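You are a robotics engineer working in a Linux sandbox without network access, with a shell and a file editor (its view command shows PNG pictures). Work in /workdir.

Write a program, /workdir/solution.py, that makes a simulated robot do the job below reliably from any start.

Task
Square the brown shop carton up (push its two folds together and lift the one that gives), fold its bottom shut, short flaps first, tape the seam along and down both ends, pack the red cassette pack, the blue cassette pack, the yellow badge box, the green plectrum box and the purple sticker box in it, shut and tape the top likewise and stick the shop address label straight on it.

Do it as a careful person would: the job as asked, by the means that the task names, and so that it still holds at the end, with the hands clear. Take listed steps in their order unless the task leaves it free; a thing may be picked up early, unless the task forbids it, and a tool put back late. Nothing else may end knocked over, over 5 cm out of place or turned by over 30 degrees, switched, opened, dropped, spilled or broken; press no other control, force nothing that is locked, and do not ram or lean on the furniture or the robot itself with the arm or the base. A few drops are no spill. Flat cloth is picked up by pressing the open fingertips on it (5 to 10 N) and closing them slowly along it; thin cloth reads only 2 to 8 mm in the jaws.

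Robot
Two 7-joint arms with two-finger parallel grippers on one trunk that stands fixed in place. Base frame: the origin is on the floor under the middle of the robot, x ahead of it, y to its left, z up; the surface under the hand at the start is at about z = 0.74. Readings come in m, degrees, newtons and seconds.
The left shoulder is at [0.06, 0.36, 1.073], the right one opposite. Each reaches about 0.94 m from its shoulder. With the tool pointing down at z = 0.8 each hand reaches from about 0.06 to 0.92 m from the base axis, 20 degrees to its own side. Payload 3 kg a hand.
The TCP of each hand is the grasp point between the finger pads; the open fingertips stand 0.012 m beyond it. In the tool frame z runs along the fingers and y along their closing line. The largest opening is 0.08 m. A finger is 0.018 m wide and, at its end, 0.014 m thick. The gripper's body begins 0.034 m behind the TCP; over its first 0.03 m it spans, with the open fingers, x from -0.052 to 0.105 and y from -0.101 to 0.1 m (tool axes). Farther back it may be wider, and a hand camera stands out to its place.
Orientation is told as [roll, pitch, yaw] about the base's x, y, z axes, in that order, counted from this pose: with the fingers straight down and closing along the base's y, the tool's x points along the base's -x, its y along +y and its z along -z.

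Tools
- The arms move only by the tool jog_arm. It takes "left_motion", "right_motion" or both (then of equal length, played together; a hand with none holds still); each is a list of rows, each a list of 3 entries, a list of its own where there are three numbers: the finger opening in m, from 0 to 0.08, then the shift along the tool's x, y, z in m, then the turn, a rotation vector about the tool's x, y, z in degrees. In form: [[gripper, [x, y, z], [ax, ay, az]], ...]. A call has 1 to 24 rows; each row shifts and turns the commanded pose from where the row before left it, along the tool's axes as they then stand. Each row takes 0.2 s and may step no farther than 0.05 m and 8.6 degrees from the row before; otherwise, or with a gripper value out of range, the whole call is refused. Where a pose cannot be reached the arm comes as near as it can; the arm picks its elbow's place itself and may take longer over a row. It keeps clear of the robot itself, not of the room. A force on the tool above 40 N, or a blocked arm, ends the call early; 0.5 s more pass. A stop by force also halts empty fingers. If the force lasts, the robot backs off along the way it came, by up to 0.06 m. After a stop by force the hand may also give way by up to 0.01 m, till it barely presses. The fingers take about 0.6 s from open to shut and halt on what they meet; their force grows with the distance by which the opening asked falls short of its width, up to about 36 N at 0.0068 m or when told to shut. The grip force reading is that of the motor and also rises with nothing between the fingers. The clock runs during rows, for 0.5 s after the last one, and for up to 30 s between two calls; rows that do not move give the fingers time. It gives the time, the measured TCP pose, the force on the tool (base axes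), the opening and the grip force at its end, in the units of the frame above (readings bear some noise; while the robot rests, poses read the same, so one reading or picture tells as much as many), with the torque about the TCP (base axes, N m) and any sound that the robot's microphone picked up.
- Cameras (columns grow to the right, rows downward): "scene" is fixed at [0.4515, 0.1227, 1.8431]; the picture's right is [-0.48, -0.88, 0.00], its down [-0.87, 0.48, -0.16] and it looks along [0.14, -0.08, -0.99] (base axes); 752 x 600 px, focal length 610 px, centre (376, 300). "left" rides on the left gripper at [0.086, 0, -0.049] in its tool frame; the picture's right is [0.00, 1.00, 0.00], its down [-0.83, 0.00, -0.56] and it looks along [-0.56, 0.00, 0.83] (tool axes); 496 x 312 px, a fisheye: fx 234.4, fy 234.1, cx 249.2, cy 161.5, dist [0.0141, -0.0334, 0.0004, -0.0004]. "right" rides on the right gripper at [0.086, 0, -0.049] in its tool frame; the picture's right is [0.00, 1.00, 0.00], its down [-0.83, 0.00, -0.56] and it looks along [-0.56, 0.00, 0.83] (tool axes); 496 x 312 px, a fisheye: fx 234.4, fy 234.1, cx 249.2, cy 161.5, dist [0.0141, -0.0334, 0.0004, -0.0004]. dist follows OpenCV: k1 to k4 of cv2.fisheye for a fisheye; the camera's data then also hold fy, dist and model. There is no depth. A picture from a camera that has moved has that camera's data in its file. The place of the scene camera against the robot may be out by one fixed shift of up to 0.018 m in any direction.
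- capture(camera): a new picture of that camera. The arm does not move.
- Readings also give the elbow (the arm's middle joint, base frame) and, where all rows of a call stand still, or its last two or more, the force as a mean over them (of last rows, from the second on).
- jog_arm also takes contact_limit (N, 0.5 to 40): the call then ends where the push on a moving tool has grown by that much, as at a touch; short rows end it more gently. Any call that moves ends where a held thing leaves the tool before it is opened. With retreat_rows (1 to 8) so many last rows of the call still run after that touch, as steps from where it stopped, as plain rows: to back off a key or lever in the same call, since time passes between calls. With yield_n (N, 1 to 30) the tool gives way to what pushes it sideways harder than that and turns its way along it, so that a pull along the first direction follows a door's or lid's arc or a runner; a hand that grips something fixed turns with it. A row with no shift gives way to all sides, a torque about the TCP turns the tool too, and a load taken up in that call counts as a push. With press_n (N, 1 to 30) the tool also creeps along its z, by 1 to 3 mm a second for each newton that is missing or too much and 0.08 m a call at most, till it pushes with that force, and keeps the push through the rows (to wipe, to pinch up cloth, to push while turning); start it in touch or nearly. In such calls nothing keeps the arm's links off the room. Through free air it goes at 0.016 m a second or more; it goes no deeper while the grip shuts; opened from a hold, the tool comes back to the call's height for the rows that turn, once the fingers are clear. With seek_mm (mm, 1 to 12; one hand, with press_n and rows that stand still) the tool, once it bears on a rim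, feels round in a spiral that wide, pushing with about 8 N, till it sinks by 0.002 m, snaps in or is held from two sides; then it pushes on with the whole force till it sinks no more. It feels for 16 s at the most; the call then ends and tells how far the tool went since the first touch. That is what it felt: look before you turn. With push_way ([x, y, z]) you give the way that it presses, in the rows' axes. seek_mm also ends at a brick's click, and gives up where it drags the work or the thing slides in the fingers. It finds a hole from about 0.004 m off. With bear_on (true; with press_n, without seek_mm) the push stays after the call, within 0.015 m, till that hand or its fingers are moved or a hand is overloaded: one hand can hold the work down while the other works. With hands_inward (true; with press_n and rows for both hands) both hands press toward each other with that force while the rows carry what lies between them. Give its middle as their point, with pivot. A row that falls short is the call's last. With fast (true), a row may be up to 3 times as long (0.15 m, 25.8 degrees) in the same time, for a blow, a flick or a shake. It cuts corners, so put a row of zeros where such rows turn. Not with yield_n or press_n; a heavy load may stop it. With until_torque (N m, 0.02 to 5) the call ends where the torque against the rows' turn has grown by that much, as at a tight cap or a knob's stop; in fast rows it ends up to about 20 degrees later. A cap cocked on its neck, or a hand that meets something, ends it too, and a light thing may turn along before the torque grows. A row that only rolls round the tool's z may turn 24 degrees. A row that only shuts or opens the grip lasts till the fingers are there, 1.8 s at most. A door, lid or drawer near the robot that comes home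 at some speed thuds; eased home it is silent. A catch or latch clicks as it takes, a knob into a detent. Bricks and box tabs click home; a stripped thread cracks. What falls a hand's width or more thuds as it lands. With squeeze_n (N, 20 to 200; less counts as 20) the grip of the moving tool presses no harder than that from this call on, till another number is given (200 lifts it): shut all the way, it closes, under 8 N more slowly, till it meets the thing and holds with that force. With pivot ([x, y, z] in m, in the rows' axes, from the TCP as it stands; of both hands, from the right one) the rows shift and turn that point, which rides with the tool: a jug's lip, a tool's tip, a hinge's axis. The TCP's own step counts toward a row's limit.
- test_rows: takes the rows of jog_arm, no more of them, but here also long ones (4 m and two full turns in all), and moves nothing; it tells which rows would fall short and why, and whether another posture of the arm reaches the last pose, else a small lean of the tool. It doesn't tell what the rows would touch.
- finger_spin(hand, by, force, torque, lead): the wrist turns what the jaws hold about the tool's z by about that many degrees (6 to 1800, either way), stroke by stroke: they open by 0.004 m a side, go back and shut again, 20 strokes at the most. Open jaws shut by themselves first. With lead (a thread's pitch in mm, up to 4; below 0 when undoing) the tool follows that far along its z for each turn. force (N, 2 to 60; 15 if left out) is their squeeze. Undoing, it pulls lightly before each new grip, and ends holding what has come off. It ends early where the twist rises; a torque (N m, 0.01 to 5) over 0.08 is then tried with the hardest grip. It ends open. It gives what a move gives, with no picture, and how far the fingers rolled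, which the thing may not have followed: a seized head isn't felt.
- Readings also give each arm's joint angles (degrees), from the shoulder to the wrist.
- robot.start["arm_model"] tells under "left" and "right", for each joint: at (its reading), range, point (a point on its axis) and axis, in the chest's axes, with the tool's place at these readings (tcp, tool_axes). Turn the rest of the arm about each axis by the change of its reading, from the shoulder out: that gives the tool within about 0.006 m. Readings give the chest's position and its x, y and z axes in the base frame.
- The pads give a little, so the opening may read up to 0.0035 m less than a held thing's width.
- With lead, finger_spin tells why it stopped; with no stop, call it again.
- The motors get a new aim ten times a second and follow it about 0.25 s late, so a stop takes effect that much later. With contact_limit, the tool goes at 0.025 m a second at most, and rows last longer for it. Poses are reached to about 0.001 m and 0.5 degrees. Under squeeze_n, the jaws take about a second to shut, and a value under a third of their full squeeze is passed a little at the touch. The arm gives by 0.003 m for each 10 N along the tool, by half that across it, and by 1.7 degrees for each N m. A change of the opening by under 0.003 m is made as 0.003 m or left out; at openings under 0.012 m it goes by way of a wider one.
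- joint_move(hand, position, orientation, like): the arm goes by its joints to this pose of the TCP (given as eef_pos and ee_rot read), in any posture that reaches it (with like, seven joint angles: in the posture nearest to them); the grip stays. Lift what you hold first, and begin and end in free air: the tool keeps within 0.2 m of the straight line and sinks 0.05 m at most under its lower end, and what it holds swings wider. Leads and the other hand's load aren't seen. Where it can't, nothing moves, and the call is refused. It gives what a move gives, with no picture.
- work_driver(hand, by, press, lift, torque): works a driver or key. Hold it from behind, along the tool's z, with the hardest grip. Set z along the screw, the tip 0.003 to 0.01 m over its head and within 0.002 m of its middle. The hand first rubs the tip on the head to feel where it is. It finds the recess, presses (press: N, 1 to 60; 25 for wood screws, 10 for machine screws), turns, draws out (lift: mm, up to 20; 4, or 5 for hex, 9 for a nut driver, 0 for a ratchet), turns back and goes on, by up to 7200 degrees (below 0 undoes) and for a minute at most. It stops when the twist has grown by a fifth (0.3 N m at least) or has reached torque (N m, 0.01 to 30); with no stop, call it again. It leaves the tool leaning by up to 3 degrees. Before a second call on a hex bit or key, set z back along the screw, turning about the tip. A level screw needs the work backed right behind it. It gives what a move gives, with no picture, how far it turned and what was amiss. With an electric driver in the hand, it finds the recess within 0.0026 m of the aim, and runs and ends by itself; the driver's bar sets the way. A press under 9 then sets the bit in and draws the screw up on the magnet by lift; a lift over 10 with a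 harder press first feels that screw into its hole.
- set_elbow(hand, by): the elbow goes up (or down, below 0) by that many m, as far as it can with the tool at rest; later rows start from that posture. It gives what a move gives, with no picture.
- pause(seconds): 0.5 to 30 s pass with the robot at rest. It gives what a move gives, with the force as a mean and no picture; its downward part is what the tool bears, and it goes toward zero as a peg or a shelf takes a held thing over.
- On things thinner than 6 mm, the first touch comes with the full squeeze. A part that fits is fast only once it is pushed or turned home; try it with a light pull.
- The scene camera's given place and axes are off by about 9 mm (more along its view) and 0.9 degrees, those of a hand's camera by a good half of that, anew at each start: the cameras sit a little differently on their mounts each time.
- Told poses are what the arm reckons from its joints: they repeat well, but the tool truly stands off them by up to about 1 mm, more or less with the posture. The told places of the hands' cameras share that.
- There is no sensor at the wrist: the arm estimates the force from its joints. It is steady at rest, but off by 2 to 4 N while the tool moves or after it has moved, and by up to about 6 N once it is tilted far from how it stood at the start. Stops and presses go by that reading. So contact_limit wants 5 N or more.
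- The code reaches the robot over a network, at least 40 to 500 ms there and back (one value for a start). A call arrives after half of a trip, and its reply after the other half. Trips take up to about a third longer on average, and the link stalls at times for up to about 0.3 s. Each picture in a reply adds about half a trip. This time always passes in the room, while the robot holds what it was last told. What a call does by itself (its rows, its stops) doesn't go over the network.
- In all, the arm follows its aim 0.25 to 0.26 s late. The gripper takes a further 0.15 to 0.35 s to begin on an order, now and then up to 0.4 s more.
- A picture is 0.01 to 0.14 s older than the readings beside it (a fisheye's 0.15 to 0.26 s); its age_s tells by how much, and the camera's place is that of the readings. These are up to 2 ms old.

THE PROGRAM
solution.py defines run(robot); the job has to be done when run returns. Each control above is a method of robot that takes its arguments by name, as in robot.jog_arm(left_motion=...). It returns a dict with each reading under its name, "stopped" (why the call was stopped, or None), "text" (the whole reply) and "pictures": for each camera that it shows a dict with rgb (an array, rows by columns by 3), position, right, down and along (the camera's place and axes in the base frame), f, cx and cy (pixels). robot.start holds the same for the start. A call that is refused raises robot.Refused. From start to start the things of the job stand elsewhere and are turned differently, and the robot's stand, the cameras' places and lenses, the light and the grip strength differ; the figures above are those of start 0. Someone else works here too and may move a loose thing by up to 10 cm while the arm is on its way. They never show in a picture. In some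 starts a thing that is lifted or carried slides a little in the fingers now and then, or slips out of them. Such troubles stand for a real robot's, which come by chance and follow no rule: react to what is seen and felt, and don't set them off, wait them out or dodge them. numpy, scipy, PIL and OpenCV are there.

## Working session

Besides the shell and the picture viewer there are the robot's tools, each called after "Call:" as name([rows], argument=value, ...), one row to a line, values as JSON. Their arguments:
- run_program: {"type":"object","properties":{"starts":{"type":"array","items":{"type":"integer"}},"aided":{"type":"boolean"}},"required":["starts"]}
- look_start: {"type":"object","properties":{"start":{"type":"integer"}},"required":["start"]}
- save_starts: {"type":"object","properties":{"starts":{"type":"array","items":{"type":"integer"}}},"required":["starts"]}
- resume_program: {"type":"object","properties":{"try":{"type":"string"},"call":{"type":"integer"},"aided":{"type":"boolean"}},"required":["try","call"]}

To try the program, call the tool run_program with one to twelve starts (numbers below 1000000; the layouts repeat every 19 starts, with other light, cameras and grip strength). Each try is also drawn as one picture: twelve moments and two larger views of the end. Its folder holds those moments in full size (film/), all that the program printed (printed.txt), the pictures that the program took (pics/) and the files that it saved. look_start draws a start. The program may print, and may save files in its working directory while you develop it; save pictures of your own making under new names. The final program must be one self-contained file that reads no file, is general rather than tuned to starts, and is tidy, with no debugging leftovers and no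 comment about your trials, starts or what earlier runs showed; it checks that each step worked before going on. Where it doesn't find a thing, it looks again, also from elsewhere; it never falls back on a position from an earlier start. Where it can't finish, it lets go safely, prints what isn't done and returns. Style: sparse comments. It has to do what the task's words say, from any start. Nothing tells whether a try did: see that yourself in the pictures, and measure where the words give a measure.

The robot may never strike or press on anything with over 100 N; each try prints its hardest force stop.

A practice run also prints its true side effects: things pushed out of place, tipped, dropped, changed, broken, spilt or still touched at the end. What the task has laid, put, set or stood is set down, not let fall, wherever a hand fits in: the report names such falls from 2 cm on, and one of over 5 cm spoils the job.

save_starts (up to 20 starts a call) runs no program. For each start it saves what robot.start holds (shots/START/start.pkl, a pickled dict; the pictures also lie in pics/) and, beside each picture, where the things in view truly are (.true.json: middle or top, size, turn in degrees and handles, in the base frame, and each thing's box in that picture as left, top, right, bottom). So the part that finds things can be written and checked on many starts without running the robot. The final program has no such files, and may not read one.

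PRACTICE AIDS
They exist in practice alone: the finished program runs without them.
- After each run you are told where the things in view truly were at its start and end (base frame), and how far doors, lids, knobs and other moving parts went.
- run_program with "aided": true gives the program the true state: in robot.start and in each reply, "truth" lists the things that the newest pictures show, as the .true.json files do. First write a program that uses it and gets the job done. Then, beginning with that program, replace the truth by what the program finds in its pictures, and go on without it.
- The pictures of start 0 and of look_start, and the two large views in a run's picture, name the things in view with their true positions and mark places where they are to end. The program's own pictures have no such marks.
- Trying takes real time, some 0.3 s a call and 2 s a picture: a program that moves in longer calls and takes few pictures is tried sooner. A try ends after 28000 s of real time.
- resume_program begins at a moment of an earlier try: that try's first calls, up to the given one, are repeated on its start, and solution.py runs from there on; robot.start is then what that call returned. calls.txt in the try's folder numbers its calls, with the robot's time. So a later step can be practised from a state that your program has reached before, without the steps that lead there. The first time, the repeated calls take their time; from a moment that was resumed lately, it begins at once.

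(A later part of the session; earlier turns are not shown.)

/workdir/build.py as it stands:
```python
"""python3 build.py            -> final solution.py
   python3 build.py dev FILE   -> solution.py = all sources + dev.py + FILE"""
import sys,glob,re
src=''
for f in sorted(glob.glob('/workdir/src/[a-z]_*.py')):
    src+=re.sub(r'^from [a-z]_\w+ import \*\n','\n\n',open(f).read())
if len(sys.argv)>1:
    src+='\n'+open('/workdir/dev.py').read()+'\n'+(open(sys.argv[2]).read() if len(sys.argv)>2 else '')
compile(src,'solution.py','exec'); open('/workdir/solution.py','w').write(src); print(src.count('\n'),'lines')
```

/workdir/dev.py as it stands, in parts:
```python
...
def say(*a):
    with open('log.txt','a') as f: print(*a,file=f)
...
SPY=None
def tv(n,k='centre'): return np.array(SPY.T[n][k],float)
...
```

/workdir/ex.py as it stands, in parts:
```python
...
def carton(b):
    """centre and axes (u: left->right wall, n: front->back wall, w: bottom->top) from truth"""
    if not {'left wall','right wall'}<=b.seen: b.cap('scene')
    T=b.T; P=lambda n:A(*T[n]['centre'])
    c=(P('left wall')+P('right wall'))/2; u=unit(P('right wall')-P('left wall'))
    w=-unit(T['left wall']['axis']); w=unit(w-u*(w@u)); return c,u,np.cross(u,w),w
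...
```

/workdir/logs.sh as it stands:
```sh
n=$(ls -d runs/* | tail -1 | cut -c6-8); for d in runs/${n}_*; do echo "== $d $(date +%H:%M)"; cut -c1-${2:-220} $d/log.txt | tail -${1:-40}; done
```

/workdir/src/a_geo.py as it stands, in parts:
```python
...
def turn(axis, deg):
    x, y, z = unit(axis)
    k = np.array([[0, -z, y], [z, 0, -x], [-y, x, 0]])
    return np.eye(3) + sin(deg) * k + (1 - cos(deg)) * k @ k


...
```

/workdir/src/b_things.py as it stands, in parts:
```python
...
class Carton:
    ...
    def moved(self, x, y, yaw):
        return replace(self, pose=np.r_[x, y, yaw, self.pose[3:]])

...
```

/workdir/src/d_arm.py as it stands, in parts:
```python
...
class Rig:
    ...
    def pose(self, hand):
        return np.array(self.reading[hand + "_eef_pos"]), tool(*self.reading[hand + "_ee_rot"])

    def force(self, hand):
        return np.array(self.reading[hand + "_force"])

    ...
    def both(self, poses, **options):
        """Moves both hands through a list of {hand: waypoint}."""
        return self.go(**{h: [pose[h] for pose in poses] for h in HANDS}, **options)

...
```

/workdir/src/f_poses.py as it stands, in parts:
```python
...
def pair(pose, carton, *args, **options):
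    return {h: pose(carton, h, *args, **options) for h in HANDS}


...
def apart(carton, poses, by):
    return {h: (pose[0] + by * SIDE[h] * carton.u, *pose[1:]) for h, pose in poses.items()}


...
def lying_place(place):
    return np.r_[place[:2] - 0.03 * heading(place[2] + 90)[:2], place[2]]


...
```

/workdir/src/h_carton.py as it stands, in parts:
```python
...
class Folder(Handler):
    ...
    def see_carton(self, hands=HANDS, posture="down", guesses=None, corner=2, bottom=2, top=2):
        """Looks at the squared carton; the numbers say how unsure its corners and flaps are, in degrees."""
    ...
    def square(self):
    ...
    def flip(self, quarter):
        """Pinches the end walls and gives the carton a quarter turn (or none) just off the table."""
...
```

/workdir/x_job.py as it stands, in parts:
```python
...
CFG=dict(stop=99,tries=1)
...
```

View /workdir/runs/099_start4/film.png

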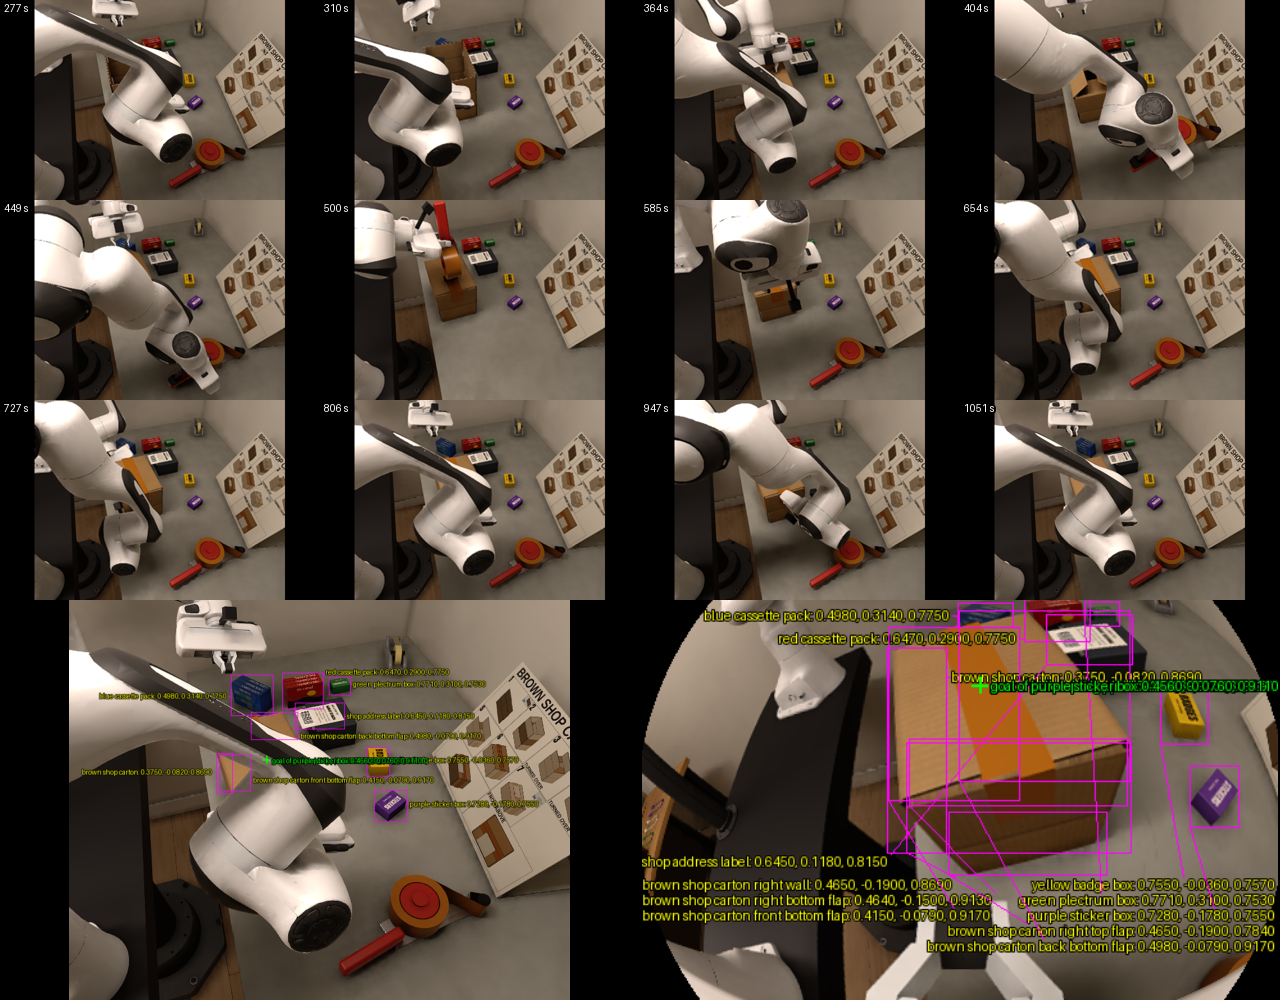

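```bash
cd /workdir
grep -n "def flip" -A32 ex.py | head -90; ls runs | sed -n '44,58p'; grep -n "flip\|pinch" runs/056*/solution.py | head
```

```text
045_start17
046_start17
047_start17
048_start17
049_start17
050_start17
051_start17
052_start17
053_start17
054_start17
055_start17
055_start36
055_start55
056_start17
057_start17
12:        return {h:(P+M@(p-P),M@R,g) for h,(p,R,g) in pinch(u,P,gap,side=0.1).items()}
13:    def flip(c,u,w):
25:        flip(c,u,w); c,u,w=state()
```

```bash
cd /workdir; cat runs/056*/solution.py; cat runs/056*/log.txt | cut -c1-200 | head -40; grep -n "def pinch" -A10 *.py | grep -v solution | head -30
```

```text
import sys; sys.path.insert(0,'/workdir')
from ex import *
LIKE={'left':[-10,-12,22,152,95,60,46],'right':[10,-12,-22,152,70,60,46]}
def run(robot):
    b=Bot(robot); b.g['right']=0.0
    def J(): say('   ',b.r['left_joint angles'],b.r['right_joint angles'])
    def state():
        b.cap('left'); b.cap('right'); c,u,n,w=carton(b); say('  state',c.round(3),u.round(2),w.round(2),b.T['left wall']['now']); u[2]=0; return c,unit(u),w
    c=A(0.459,-0.0795,0.869); a=np.radians(-87); u=A(np.cos(a),np.sin(a),0); w=-Z
    def hands(P,roll,gap,u):
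        M=turn(u,-roll)
        return {h:(P+M@(p-P),M@R,g) for h,(p,R,g) in pinch(u,P,gap,side=0.1).items()}
    def flip(c,u,w):
        v=np.cross(Z,u); w=-Z if w[2]<-0.7 else v; n=np.cross(u,w)
        K=np.array([a*n+e*w for a in (-0.083,0.083) for e in (-0.051,0.128)])
        c=c.copy(); c[2]=0.74-K[:,2].min()
        off=0.01*Z if w[2]<-0.7 else 0.045*Z+0.02*v
        both(b,[hands(c+off+0.1*Z,75,0.04,u),hands(c+off,75,0.03,u)]); both(b,[hands(c+off,75,-0.003,u)],step=0.004,tail=2); b.log('sq',parts=False); J()
        def at(t,dz,gap=-0.003):
            M=turn(u,90*t); C=c.copy(); C[2]=0.74+dz-(K@M.T)[:,2].min(); return hands(C+M@off,75-90*t,gap,u)
        both(b,[at(0,0.004)]+[at(t,0.006) for t in np.linspace(0,1,19)]+[at(1,0.001)],step=0.012,deg=5.1,tail=2); b.log('turned',parts=False); J()
        both(b,[at(1,0.001,0.03)],step=0.008); both(b,[at(1,0.12,0.08)])
    both(b,[hands(c+0.15*Z,0,0.06,u)])
    for k in range(5):
        flip(c,u,w); c,u,w=state()
        if w[2]>0.9: break
    b.cap('scene'); b.log('end')
286.4 sq |L 452,48,866 F-5,7,2 w0 |R 466,-208,867 F0,-6,-0 w0
    [-3.3, 29.6, 20.3, 130.3, 76.5, 71.8, 102.4] [21.9, 32.7, -26.3, 125.4, 66.4, 100.6, 95.1]
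291.6 turned |L 453,48,824 F-2,6,9 w0 |R 467,-209,824 F1,-7,7 w0
    [3.5, 24.3, 21.8, 142.5, 123.9, 51.7, -8.5] [24.9, 23.5, -24.5, 145.7, 98.2, 74.9, -1.2]
  state [ 0.456 -0.08   0.869] [ 0.08 -1.    0.  ] [-0.  0. -1.] 87.8
302.0 sq |L 444,47,867 F-5,6,3 w0 |R 467,-209,867 F2,-5,-1 w0
    [-2.4, 28.3, 19.8, 132.5, 79.3, 71.4, 101.0] [22.7, 33.9, -27.2, 123.8, 65.4, 102.4, 94.7]
307.3 turned |L 446,47,824 F-3,6,10 w0 |R 468,-209,824 F1,-6,4 w0
    [5.5, 23.3, 20.7, 144.0, 127.8, 52.5, -10.0] [25.2, 24.1, -25.1, 144.8, 96.2, 75.7, -1.1]
  state [ 0.472 -0.08   0.869] [ 0.1  -0.99  0.  ] [-0.  0. -1.] 87.8
317.5 sq |L 456,47,867 F-4,6,2 w0 |R 484,-209,866 F0,-5,1 w0
    [0.9, 28.5, 16.1, 131.0, 80.9, 72.8, 101.6] [22.0, 36.0, -26.8, 120.0, 65.4, 103.8, 95.8]
322.7 turned |L 457,48,822 F-3,6,2 w0 |R 485,-209,824 F1,-4,2 w0
    [8.9, 23.7, 17.1, 142.7, 128.8, 53.0, -8.6] [23.9, 25.6, -24.1, 141.6, 95.0, 75.7, 0.5]
  state [ 0.468 -0.081  0.824] [ 0.11 -0.99  0.  ] [ 0.99  0.11 -0.  ] 87.8
333.0 sq |L 471,49,857 F-6,4,2 w0 |R 501,-208,857 F1,-3,2 w0
    [3.3, 30.9, 13.0, 128.1, 81.0, 73.7, 101.6] [21.7, 39.6, -26.7, 115.4, 66.0, 105.2, 96.3]
338.2 turned |L 417,43,811 F-2,6,3 w0 |R 447,-214,812 F2,-5,1 w0
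    [13.3, 23.3, 15.4, 147.5, 134.6, 56.5, -13.1] [25.7, 25.7, -26.3, 146.4, 95.4, 77.4, -4.2]
  state [ 0.466 -0.08   0.79 ] [ 0.11 -0.99  0.  ] [-0.  0.  1.] 87.8
341.4 end |L 409,125,930 F-2,2,3 w0 |R 456,-295,930 F1,-2,0 w0 | BT1 BW92 FT1 LB90 LT-0 LW88 RB90 RT0 RW88
ex.py:15:def pinch(u,P,gap,al=25,side=0.15):
ex.py-16-    v=np.cross(Z,u); o={}; a=np.radians(al)
ex.py-17-    for h,out in (('left',-u),('right',u)):
ex.py-18-        R=frame(-(np.cos(a)*out+np.sin(a)*Z-side*v),x=Z)
ex.py-19-        o[h]=touch(P+out*(0.113+gap),R,-out)+(0.0,)
ex.py-20-    return o
ex.py-21-def both(b,seq,**kw): return b.go(**{h:[s[h] for s in seq] for h in HANDS},**kw)
ex.py-22-def side_hand(out,al,e=None,ro=0):
ex.py-23-    """pointing inward along -out, al below level, camera up, the finger on side e raised by roll ro"""
ex.py-24-    a=np.radians(al); R=frame(-(np.cos(a)*out+np.sin(a)*Z),x=Z)
ex.py-25-    if ro: R=turn(np.cross(e,R[:,0])*1.0,ro)@R
--
--
```

```bash
cd /workdir; cat > cfg.py <<'EOF'
def cst():
    S=SPY.seen; o=''
    for s in('left','right'):
        if s+' wall' in S:
            o+=f" {s[0]}{(tv(s+' wall')*1e3).round().astype(int)}"
            if s+' top flap' in S: d=tv(s+' top flap')-tv(s+' wall'); o+=f" a{np.degrees(np.arctan2(d[0],d[2]))%360:.0f}"
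    return o
def probe(j):
    rig=j.rig; j.see_carton(posture='inward')
    for off,grip in((-0.003,0.01),(-0.007,0.01),(-0.003,-0.013)):
        c=j.carton; goal=lying_place(j.place); say('variant',off,grip)
        def at(t,off=off,up=0.0):
            o=pair(flip_pose,c,goal,-1,t,off=off,up=up); d=turn(c.u,90*t)@Z*(grip-0.01)
            return {h:(p[0]+d,*p[1:]) for h,p in o.items()}
        def show(tag):
            for h in HANDS: SPY.T.update({t['name'].replace('brown shop carton ',''):t for t in []})
            r=SPY.last; say(tag,*[f"{h[0].upper()}z{rig.pose(h)[0][2]*1e3:.0f} F{rig.force(h).round(0)} T{np.array(r[h+'_wrist_torque']).round(2)}" for h in HANDS],cst())
        rig.both([at(0,0.05,0.08),at(0,0.03)],deg=7); show('free')
        rig.both([at(0)],step=0.004,dwell=2); show('sq')
        rig.both([at(0,up=0.006)],step=0.004,dwell=2); show('up')
        for t in (0.11,0.22,0.33,0.5,0.75,1): rig.both([at(x,up=0.006) for x in np.linspace(t-0.1,t,3)],step=0.012,deg=5.1,dwell=2); show(t)
        rig.both([at(1,up=0.001)]); after=replace(c.moved(*goal),roll=c.roll-1); rig.both([apart(after,rig.told,0.035)],step=0.008)
        rig.both([pair(look_pose,after,'inward')],step=0.03,deg=6)
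        j.see_carton(posture='inward',guesses=[after,replace(after,roll=c.roll)],corner=6)
        if j.carton.roll!=2: break
CFG.update(stop=6,tries=1,hook={6:probe})
EOF
python3 build.py dev x_job.py
```

```text
2236 lines
```

Call:
resume_program(try="099_start4", call=310, aided=true)

```text
start 4: the program ran to its end; ended at 686 s after 63 calls; force stops 0; side effects: none; picture: runs/100_start4/film.png
truly, at the start (base frame, m): brown shop carton middle [0.47, -0.081, 0.742], turned -88.0 degrees; red cassette pack middle [0.516, 0.155, 0.775], turned -113.0 degrees; brown shop carton inside top [0.428, -0.083, 0.823], turned -88.0 degrees; blue cassette pack middle [0.498, 0.314, 0.775], turned 127.0 degrees; yellow badge box middle [0.755, -0.036, 0.757], turned -106.0 degrees; green plectrum box middle [0.762, 0.224, 0.753], turned 164.0 degrees; purple sticker box middle [0.728, -0.178, 0.755], turned -155.0 degrees; shop address label middle [0.645, 0.118, 0.815], turned -90.0 degrees; brown shop carton back top flap middle [0.563, -0.239, 0.751], turned to 0.0 degrees (shut 90.0, open 0.0); brown shop carton right top flap middle [0.56, -0.269, 0.745], turned to -0.0 degrees (shut 90.0, open 0.0); brown shop carton back wall middle [0.474, -0.241, 0.751], turned to 178.0 degrees (shut 90.0, open 0.0); label feeder middle [0.671, 0.118, 0.777], turned -90.0 degrees; brown shop carton right wall middle [0.475, -0.272, 0.745], turned to 2.0 degrees (shut 90.0, open 0.0); brown shop carton front top flap middle [0.559, -0.079, 0.742], turned to 0.0 degrees (shut 90.0, open 0.0); brown shop carton left top flap middle [0.554, -0.049, 0.748], turned to 0.0 degrees (shut 90.0, open 0.0); red tape gun middle [0.636, -0.452, 0.769],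 turned 12.0 degrees
truly, at the end (base frame, m): brown shop carton middle [0.392, -0.08, 0.869], turned -90.0 degrees; red cassette pack middle [0.647, 0.29, 0.775], turned -180.0 degrees; brown shop carton inside top [0.474, -0.08, 0.911], turned -90.0 degrees; blue cassette pack middle [0.498, 0.314, 0.775], turned 127.0 degrees; yellow badge box middle [0.755, -0.036, 0.757], turned -106.0 degrees; green plectrum box middle [0.771, 0.31, 0.753], turned 180.0 degrees; purple sticker box middle [0.728, -0.178, 0.755], turned -155.0 degrees; shop address label middle [0.645, 0.118, 0.815], turned -90.0 degrees; brown shop carton right bottom flap middle [0.474, -0.151, 0.915], turned to 87.2 degrees (shut 90.0, open 0.0); brown shop carton left bottom flap middle [0.474, -0.009, 0.915], turned to 87.2 degrees (shut 90.0, open 0.0); brown shop carton right wall middle [0.474, -0.192, 0.869], turned to 89.9 degrees (shut 90.0, open 0.0); brown shop carton left wall middle [0.474, 0.032, 0.869], turned to 89.9 degrees (shut 90.0, open 0.0); brown shop carton back bottom flap middle [0.525, -0.08, 0.943], turned to 50.4 degrees (shut 90.0, open 0.0); brown shop carton front bottom flap middle [0.424, -0.08, 0.943], turned to 50.5 degrees (shut 90.0, open 0.0); brown shop carton right top flap middle [0.474, -0.192, 0.784], turned to 0.0 degrees (shut 90.0, open 0.0); brown shop carton left top flap middle [0.474, 0.032, 0.784], turned to -0.0 degrees (shut 90.0, open 0.0)
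truly, parts that move: brown shop carton back top flap turns from 90 (shut) to 0 (open) degrees: 0 at the start, 0 to 1.8 on the way, 1.1 at the end; brown shop carton right top flap turns from 90 (shut) to 0 (open) degrees: -0 at the start, -0 to -0 on the way, 0 at the end; brown shop carton back wall turns from 90 (shut) to 0 (open) degrees: 178 at the start, 52.7 to 178 on the way, 90.1 at the end; brown shop carton right wall turns from 90 (shut) to 0 (open) degrees: 2 at the start, 2 to 127.3 on the way, 89.9 at the end; brown shop carton front top flap turns from 90 (shut) to 0 (open) degrees: 0 at the start, -0.9 to 1.4 on the way, 1.4 at the end; brown shop carton left top flap turns from 90 (shut) to 0 (open) degrees: 0 at the start, -0.1 to 0 on the way, -0 at the end; brown shop carton back bottom flap turns from 90 (shut) to 0 (open) degrees: 0 at the start, -2.3 to 90.3 on the way, 50.4 at the end; brown shop carton right bottom flap turns from 90 (shut) to 0 (open) degrees: -0 at the start, -0 to 92.3 on the way, 87.2 at the end
```

```bash
cd /workdir; ./logs.sh 50 230
```

```text
== runs/100_start4 10:09
[6] turn it upright n310 t585 cpu1
  fit n322 m0.94 r2 0.451 -0.038 -88.1 w88 90 90 90 90 0 0 2 2 | err 2,-1,1,-0.4 88 b 88 88 52 52 t -0 0? 1? 1?
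variant -0.003 0.01
free Lz868 F[ 2. -1. -0.] T[ 0.13 -0.06 -0.15] Rz868 F[1. 4. 1.] T[-0.3  -0.15  0.  ]  l[447  72 869] a180 r[ 453 -151  869] a180
sq Lz868 F[ 2.  5. -3.] T[-0.23  0.25 -0.18] Rz867 F[ 2. -4.  1.] T[-0.25 -0.31  0.31]  l[448  74 869] a180 r[ 454 -149  869] a180
up Lz873 F[ 3.  6. -3.] T[-0.26  0.18 -0.25] Rz873 F[ 2. -3. -1.] T[-0.2  -0.29  0.15]  l[448  74 874] a180 r[ 454 -150  875] a181
0.11 Lz886 F[ 3.  7. -2.] T[-0.14  0.12 -0.31] Rz887 F[ 2. -4. -1.] T[-0.31 -0.17 -0.26]  l[455  70 869] a180 r[ 464 -154  869] a180
0.22 Lz894 F[ 2.  7. -2.] T[-0.11  0.04 -0.3 ] Rz895 F[ 0. -5. -2.] T[-0.08 -0.08 -0.15]  l[455  65 869] a180 r[ 464 -158  869] a180
0.33 Lz898 F[ 3.  6. -3.] T[-0.2   0.06 -0.23] Rz899 F[ 3. -4. -1.] T[-0.24 -0.21  0.05]  l[455  60 869] a180 r[ 464 -163  869] a181
0.5 Lz895 F[ 2.  4. -3.] T[-0.07  0.07 -0.17] Rz896 F[ 1. -4. -1.] T[-0.09 -0.13  0.06]  l[456  53 869] a180 r[ 463 -170  869] a180
0.75 Lz872 F[ 2.  5. -1.] T[-0.07  0.03 -0.23] Rz873 F[ 0. -5. -1.] T[-0.16 -0.1   0.01]  l[457  43 869] a180 r[ 462 -181  869] a180
1 Lz829 F[ 3.  5. -1.] T[ 0.02  0.   -0.18] Rz830 F[ 0. -5. -2.] T[-0.05 -0.18 -0.2 ]  l[458  32 869] a180 r[ 461 -192  869] a180
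  fit n339 m0.95 r2 0.460 -0.079 -88.7 w89 90 90 90 90 -1 1 4 1 | err 1,-1,1,-0.2 90 b 88 88 52 52 t -0? 0 1? 1?
variant -0.007 0.01
free Lz868 F[ 1. -1. -0.] T[ 0.08 -0.03 -0.08] Rz867 F[ 2.  2. -1.] T[-0.23 -0.15  0.06]  l[457  32 869] a180 r[ 461 -192  869] a180
sq Lz867 F[ 1. 13. -0.] T[-0.29  0.14 -0.09] Rz867 F[  1. -12.  -0.] T[-0.22 -0.39  0.06]  l[459  32 869] a180 r[ 462 -191  869] a180
up Lz873 F[ 2. 14. -4.] T[-0.34  0.18 -0.1 ] Rz873 F[  1. -11.  -1.] T[-0.01 -0.39 -0.2 ]  l[459  33 875] a180 r[ 462 -191  875] a180
0.11 Lz885 F[ 2. 14. -3.] T[-0.4   0.08 -0.11] Rz886 F[  1. -10.  -0.] T[-0.31 -0.21 -0.03]  l[467  33 869] a180 r[ 471 -191  869] a181
0.22 Lz894 F[ 1. 14. -3.] T[-0.14  0.07 -0.09] Rz894 F[  1. -10.  -0.] T[-0.35 -0.18 -0.01]  l[467  32 869] a180 r[ 470 -191  869] a180
0.33 Lz898 F[ 2. 14. -3.] T[-0.21  0.06 -0.09] Rz899 F[  2. -12.  -1.] T[-0.21 -0.09 -0.1 ]  l[467  33 869] a180 r[ 470 -191  869] a180
0.5 Lz895 F[ 2. 15. -2.] T[-0.08  0.03 -0.1 ] Rz896 F[  1. -12.  -0.] T[-0.27 -0.16 -0.15]  l[467  32 869] a180 r[ 469 -192  869] a180
0.75 Lz872 F[ 2. 14. -2.] T[-0.01  0.   -0.2 ] Rz872 F[  1. -12.  -1.] T[-0.18 -0.17 -0.04]  l[467  32 869] a180 r[ 469 -192  869] a181
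1 Lz829 F[ 3. 13. -2.] T[ 0.03 -0.08 -0.15] Rz830 F[ -0. -14.  -0.] T[-0.22 -0.28 -0.07]  l[468  32 869] a180 r[ 467 -192  869] a180
  fit n356 m0.95 r2 0.468 -0.079 -89.9 w90 90 90 90 90 0 1 2 1 | err 1,-1,1,-0.1 90 b 87 87 51 51 t -0 0 1? 1?
variant -0.003 -0.013
free Lz845 F[ 2. -2. -1.] T[ 0.1  -0.05 -0.14] Rz844 F[-0.  4. -1.] T[-0.09 -0.1  -0.23]  l[467  32 869] a180 r[ 467 -192  869] a180
sq Lz845 F[ 3.  7. -1.] T[-0.17  0.27 -0.17] Rz844 F[ 1. -4. -1.] T[-0.07 -0.22 -0.15]  l[468  33 869] a180 r[ 468 -191  869] a181
up Lz850 F[ 3.  7. -1.] T[-0.09  0.13 -0.17] Rz850 F[ 2. -3. -1.] T[-0.29 -0.46 -0.14]  l[468  33 874] a180 r[ 468 -191  875] a181
0.11 Lz863 F[ 3.  6. -4.] T[-0.35  0.17 -0.22] Rz863 F[ 2. -4. -1.] T[-0.2  -0.21 -0.08]  l[476  33 869] a180 r[ 476 -191  869] a181
0.22 Lz873 F[ 0.  4. -2.] T[-0.09  0.02 -0.03] Rz873 F[ 1. -3. -1.] T[-0.27 -0.42 -0.1 ]  l[475  32 869] a180 r[ 475 -191  869] a180
0.33 Lz878 F[ 2.  6. -3.] T[-0.15  0.04 -0.18] Rz879 F[ 0. -5.  0.] T[-0.16 -0.23 -0.24]  l[475  33 869] a180 r[ 475 -191  869] a180
0.5 Lz879 F[ 3.  6. -2.] T[-0.15  0.08 -0.26] Rz879 F[-0. -3. -2.] T[-0.22 -0.26 -0.08]  l[475  32 869] a180 r[ 475 -192  869] a180
0.75 Lz863 F[ 2.  5. -3.] T[-0.17 -0.16 -0.16] Rz864 F[ 1. -4. -0.] T[-0.41 -0.33  0.08]  l[475  32 869] a180 r[ 475 -192  869] a180
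1 Lz830 F[ 0.  5. -2.] T[ 0.07 -0.09  0.14] Rz830 F[ 0. -4.  0.] T[-0.22 -0.06 -0.33]  l[474  32 869] a180 r[ 475 -192  869] a180
  fit n373 m0.95 r2 0.475 -0.079 -89.7 w89 90 90 90 90 0 1 2 1 | err 1,-1,1,-0.3 90 b 87 87 50 50 t -0 0 1? 1?
end n373 t686
```

```bash
cd /workdir; for d in runs/0[789]*; do [ -f $d/log.txt ] && grep -q "flip" $d/log.txt && echo "$d: $(grep -B1 'flip\[' $d/log.txt | grep -o ' r[012] \|flip\[-\?[01]\]' | tr -d '\n' | cut -c1-200)"; done; for r in 046 047 048 049 050 051 052 053 054; do echo == $r; cut -c1-150 runs/${r}_*/log.txt | head -14; done
```

```text
runs/083_start4: 
runs/099_start4:  r2 flip[-1] r2 flip[-1] r2 flip[-1] r2 flip[-1] r2 flip[-1] r2 flip[-1] r2 flip[-1] r2 flip[-1] r2 flip[-1] r2 flip[-1] r2 flip[-1] r2 flip[-1] r2 flip[-1] r2 flip[-1] r2 flip[-1] r2 flip[-1] r2 flip
== 046
    [-1.7, -12.4, 19.0, 151.7, 95.2, 57.6, 45.3] [0.0688, 0.3329, 1.3979] [92.2, -59.7, -89.5, 119.8, -62.8, 75.9, -0.5]
    [-1.6, -12.5, 19.1, 151.6, 95.1, 57.4, 45.3] [0.0688, 0.3329, 1.3979] [72.8, -50.0, -80.6, 151.3, 24.4, 42.0, 71.9]
    [-4.3, 13.4, 15.7, 136.3, 74.4, 81.2, 110.4] [0.2121, 0.349, 1.362] [116.2, -30.2, -123.3, 130.5, 39.1, 82.6, 119.0]
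284.9 sq |L 453,49,869 F-4,7,2 w0 |R 466,-208,868 F0,-6,-0 w0
    [-0.4, 28.9, 17.2, 130.3, 77.5, 73.5, 102.4] [0.2822, 0.3371, 1.3119] [125.9, -44.1, -129.6, 129.6, 34.8, 69.3, 116.1]
291.5 turned |L 452,49,842 F-3,8,2 w0 |R 467,-208,843 F2,-8,2 w0
    [6.4, 20.2, 19.6, 144.0, 124.2, 51.7, -5.0] [0.238, 0.3119, 1.3429] [102.9, -58.2, -108.9, 151.1, 51.1, 17.4, 18.0]
293.3 down |L 452,49,824 F-4,9,6 w0 |R 467,-208,825 F3,-10,9 w0
[[0.476, -0.078, 0.869], [0.085, -0.996, 0.0], [0.996, 0.085, 0.0], [-0.0, 0.0, -1.0]]
302.4 sq |L 472,50,862 F-4,6,2 w0 |R 486,-207,862 F2,-5,0 w0
    [-1.4, 31.6, 17.6, 126.7, 76.0, 73.0, 103.7] [0.2928, 0.3411, 1.3009] [130.3, -45.0, -132.9, 125.4, 35.7, 70.7, 116.4]
309.1 turned |L 413,46,831 F-4,7,8 w0 |R 427,-210,831 F4,-7,9 w0
    [6.6, 19.5, 21.5, 148.9, 129.1, 53.5, -10.2] [0.2329, 0.3092, 1.3449] [103.6, -51.1, -111.0, 154.4, 66.8, 22.8, 3.2]
310.9 down |L 412,46,811 F-2,6,7 w0 |R 427,-210,812 F3,-5,5 w0
== 047
    [-7.0, -10.0, 22.2, 148.8, 88.8, 62.6, 45.3] [0.084, 0.332, 1.3969] [92.2, -59.7, -89.5, 119.7, -62.8, 75.9, -0.5]
    [-7.0, -9.9, 22.2, 148.7, 88.6, 62.6, 45.4] [0.084, 0.332, 1.3969] [23.7, -9.4, -34.3, 146.6, 59.9, 76.3, 42.6]
    [-8.7, 17.9, 19.0, 134.2, 73.8, 85.5, 105.8] [0.233, 0.36, 1.35] [19.8, 21.2, -31.4, 126.2, 59.9, 112.6, 100.1]
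285.7 sq |L 453,48,851 F-5,10,3 w0 |R 461,-208,874 F0,-9,1 w0
    [-3.9, 35.7, 19.4, 126.7, 75.4, 76.8, 97.5] [0.3089, 0.35, 1.284] [20.7, 35.3, -26.1, 123.6, 66.4, 107.3, 91.5]
287.9 t0.17 |L 459,49,883 F-3,11,2 w0 |R 460,-207,905 F2,-11,-1 w0
   [0.454, 0.032, 0.9] [-0.25, -0.01, 0.97]
289.4 t0.33 |L 463,49,893 F-5,10,1 w0 |R 459,-208,910 F2,-10,1 w0
   [0.454, 0.032, 0.907] [-0.49, 0.0, 0.87]
290.9 t0.50 |L 466,49,893 F-3,8,2 w0 |R 458,-208,906 F1,-8,2 w0
   [0.494, 0.033, 0.869] [0.0, 0.0, 1.0]
292.5 t0.67 |L 469,48,884 F-2,9,1 w0 |R 458,-208,891 F1,-10,2 w0
   [0.494, 0.032, 0.869] [0.0, 0.0, 1.0]
294.0 t0.83 |L 470,49,866 F-4,8,2 w0 |R 459,-208,866 F0,-10,1 w0
== 048
290.4 t0.33 |L 463,48,892 F-4,10,1 w0 |R 459,-208,910 F2,-10,1 w0
   [0.454, 0.032, 0.907] [-0.49, 0.0, 0.87]
291.4 t0.36 |L 463,49,894 F-2,10,1 w0 |R 459,-208,910 F2,-9,1 w0
   [0.492, 0.032, 0.869] [0.0, 0.0, 1.0]
292.5 t0.39 |L 464,49,894 F-3,9,1 w0 |R 459,-208,910 F2,-10,1 w0
   [0.492, 0.032, 0.869] [0.0, 0.0, 1.0]
293.6 t0.42 |L 464,48,894 F-3,9,1 w0 |R 458,-208,908 F2,-10,1 w0
   [0.492, 0.032, 0.869] [0.0, 0.0, 1.0]
294.7 t0.45 |L 466,49,894 F-3,10,2 w0 |R 459,-208,908 F1,-10,1 w0
   [0.492, 0.032, 0.869] [0.0, 0.0, 1.0]
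295.8 t0.48 |L 466,48,894 F-4,11,1 w0 |R 458,-208,907 F1,-8,0 w0
   [0.492, 0.032, 0.869] [0.0, 0.0, 1.0]
296.8 t0.51 |L 466,49,892 F-3,8,2 w0 |R 459,-208,904 F1,-8,0 w0
   [0.492, 0.032, 0.869] [0.0, 0.0, 1.0]
== 049
286.9 0.03 75 |L 453,48,880 F-5,11,0 w0 |R 461,-208,904 F3,-10,2 w0
   [0.453, 0.032, 0.898] [0.0, 0.0, 1.0]
288.0 0.05 75 |L 454,48,900 F-3,10,1 w0 |R 460,-208,924 F3,-10,-0 w0
   [0.453, 0.032, 0.918] [0.0, 0.01, 1.0]
289.2 0.07 75 |L 454,48,920 F-4,10,1 w0 |R 460,-208,944 F3,-9,1 w0
   [0.453, 0.032, 0.938] [0.0, 0.01, 1.0]
290.3 0.09 75 |L 453,48,940 F-4,10,0 w0 |R 460,-208,965 F1,-10,0 w0
   [0.452, 0.032, 0.958] [0.0, 0.01, 1.0]
291.6 0.09 65 |L 455,48,941 F-3,10,-0 w0 |R 459,-208,964 F2,-10,1 w0
   [0.452, 0.032, 0.958] [-0.17, 0.0, 0.99]
293.0 0.09 55 |L 458,48,942 F-4,10,0 w0 |R 457,-208,963 F1,-10,1 w0
   [0.451, 0.032, 0.958] [-0.33, -0.01, 0.94]
294.1 0.09 48 |L 460,49,942 F-4,9,1 w0 |R 456,-208,960 F1,-10,1 w0
   [0.451, 0.032, 0.957] [-0.44, -0.02, 0.9]
== 050
287.6 0.06 40 |L 460,48,913 F-4,8,0 w0 |R 474,-207,913 F2,-8,-0 w0
   [0.449, 0.032, 0.869] [0.0, 0.0, 1.0]
289.3 0.06 20 |L 463,48,916 F-4,9,4 w0 |R 477,-207,917 F2,-9,0 w0
   [0.455, 0.032, 0.873] [-0.05, 0.0, 1.0]
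290.5 0.06 12 |L 464,49,918 F-2,8,2 w0 |R 478,-207,919 F1,-7,1 w0
   [0.456, 0.032, 0.875] [-0.07, 0.0, 1.0]
291.6 0.06 5 |L 464,49,919 F-2,10,2 w0 |R 478,-207,920 F1,-9,1 w0
   [0.457, 0.032, 0.876] [-0.09, 0.0, 1.0]
293.7 0.06 -20 |L 465,48,924 F-4,7,2 w0 |R 479,-206,925 F1,-8,0 w0
   [0.459, 0.032, 0.878] [-0.11, 0.0, 0.99]
295.6 0.06 -40 |L 463,47,929 F-4,7,2 w0 |R 477,-206,929 F1,-6,-0 w0
   [0.459, 0.032, 0.877] [-0.11, -0.01, 0.99]
296.9 0.06 -50 |L 462,47,930 F-5,5,3 w0 |R 477,-205,931 F1,-4,1 w0
   [0.459, 0.032, 0.877] [-0.1, 0.0, 1.0]
== 051
== 052
0 -0.004 [-3.3  7.9  2.1] [0.869, 0.869, 0.878, 0.893]
1 -0.004 [-3.1  5.1  2.7] [0.869, 0.869, 0.879, 0.894]
   STOP stopped in row 5 (left hand): the force on the tool passed its limit at 47 N (the readings are from after the 
298.7 abort |L 463,49,901 F-2,1,3 w10 |R 484,-210,902 F1,-1,-0 w0 | BB90 FB90 LB90 LT-0 LW88 RB90 RT0 RW88 in[0.463, -0.078, 0.911] -82.0
== 053
0 -0.004 [-2.2  0.4  1.4] [0.869, 0.869, 0.869] 125.3
1 -0.004 [-3.4  0.8  2.1] [0.869, 0.869, 0.869] 132.9
2 -0.004 [-2.7  1.2  3.9] [0.869, 0.869, 0.869] 140.5
3 -0.004 [-3.4 -0.1  1.7] [0.869, 0.869, 0.869] 392.8
4 -0.004 [-3.9 -0.1  2.1] [0.869, 0.869, 0.869] 400.4
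5 -0.004 [-3.1  0.6  3.1] [0.869, 0.869, 0.869] 408.0
== 054
0 [-1.5  7.1  4.2] [-3.3  5.9  2.3] [0.828, 0.838, 0.863] 101.2 90.8 []
1 [-2.7  6.9  4.9] [-3.5  6.9  2.1] [0.828, 0.838, 0.863] 109.0 90.2 []
2 [-2.3  5.9  2.5] [-2.5  7.1  2.3] [0.829, 0.838, 0.864] 117.0 89.8 []
3 [-3.7  5.6  2.9] [-2.3  6.9  2.5] [0.829, 0.838, 0.864] 124.8 89.7 []
4 [-4.4  6.3  2.9] [-3.4  7.2  2. ] [0.828, 0.838, 0.864] 132.6 89.6 []
5 [-3.7  5.4  4.5] [-3.5  5.9  3.1] [0.828, 0.837, 0.863] 262.7 89.0 []
6 [-3.2  6.5  3.5] [-3.1  6.   2. ] [0.828, 0.838, 0.863] 270.6 88.6 []cut: 'runs/051_*/log.txt': No such file or directory
```

```bash
cd /workdir
cat > cfg.py <<'EOF'
def probe(j):
    for k in range(6):
        r=j.carton.roll; j.flip(-1 if r==2 else 1); say('   FLIP from',r,'ok' if j.carton.roll!=r else 'FAILED')
        if j.carton.roll==1 and j.carton.pose[3]<78: j.square(); j.see_carton(posture='inward')
CFG.update(stop=4,tries=2,hook={4:probe})
EOF
python3 build.py dev x_job.py
```

```text
2236 lines
```

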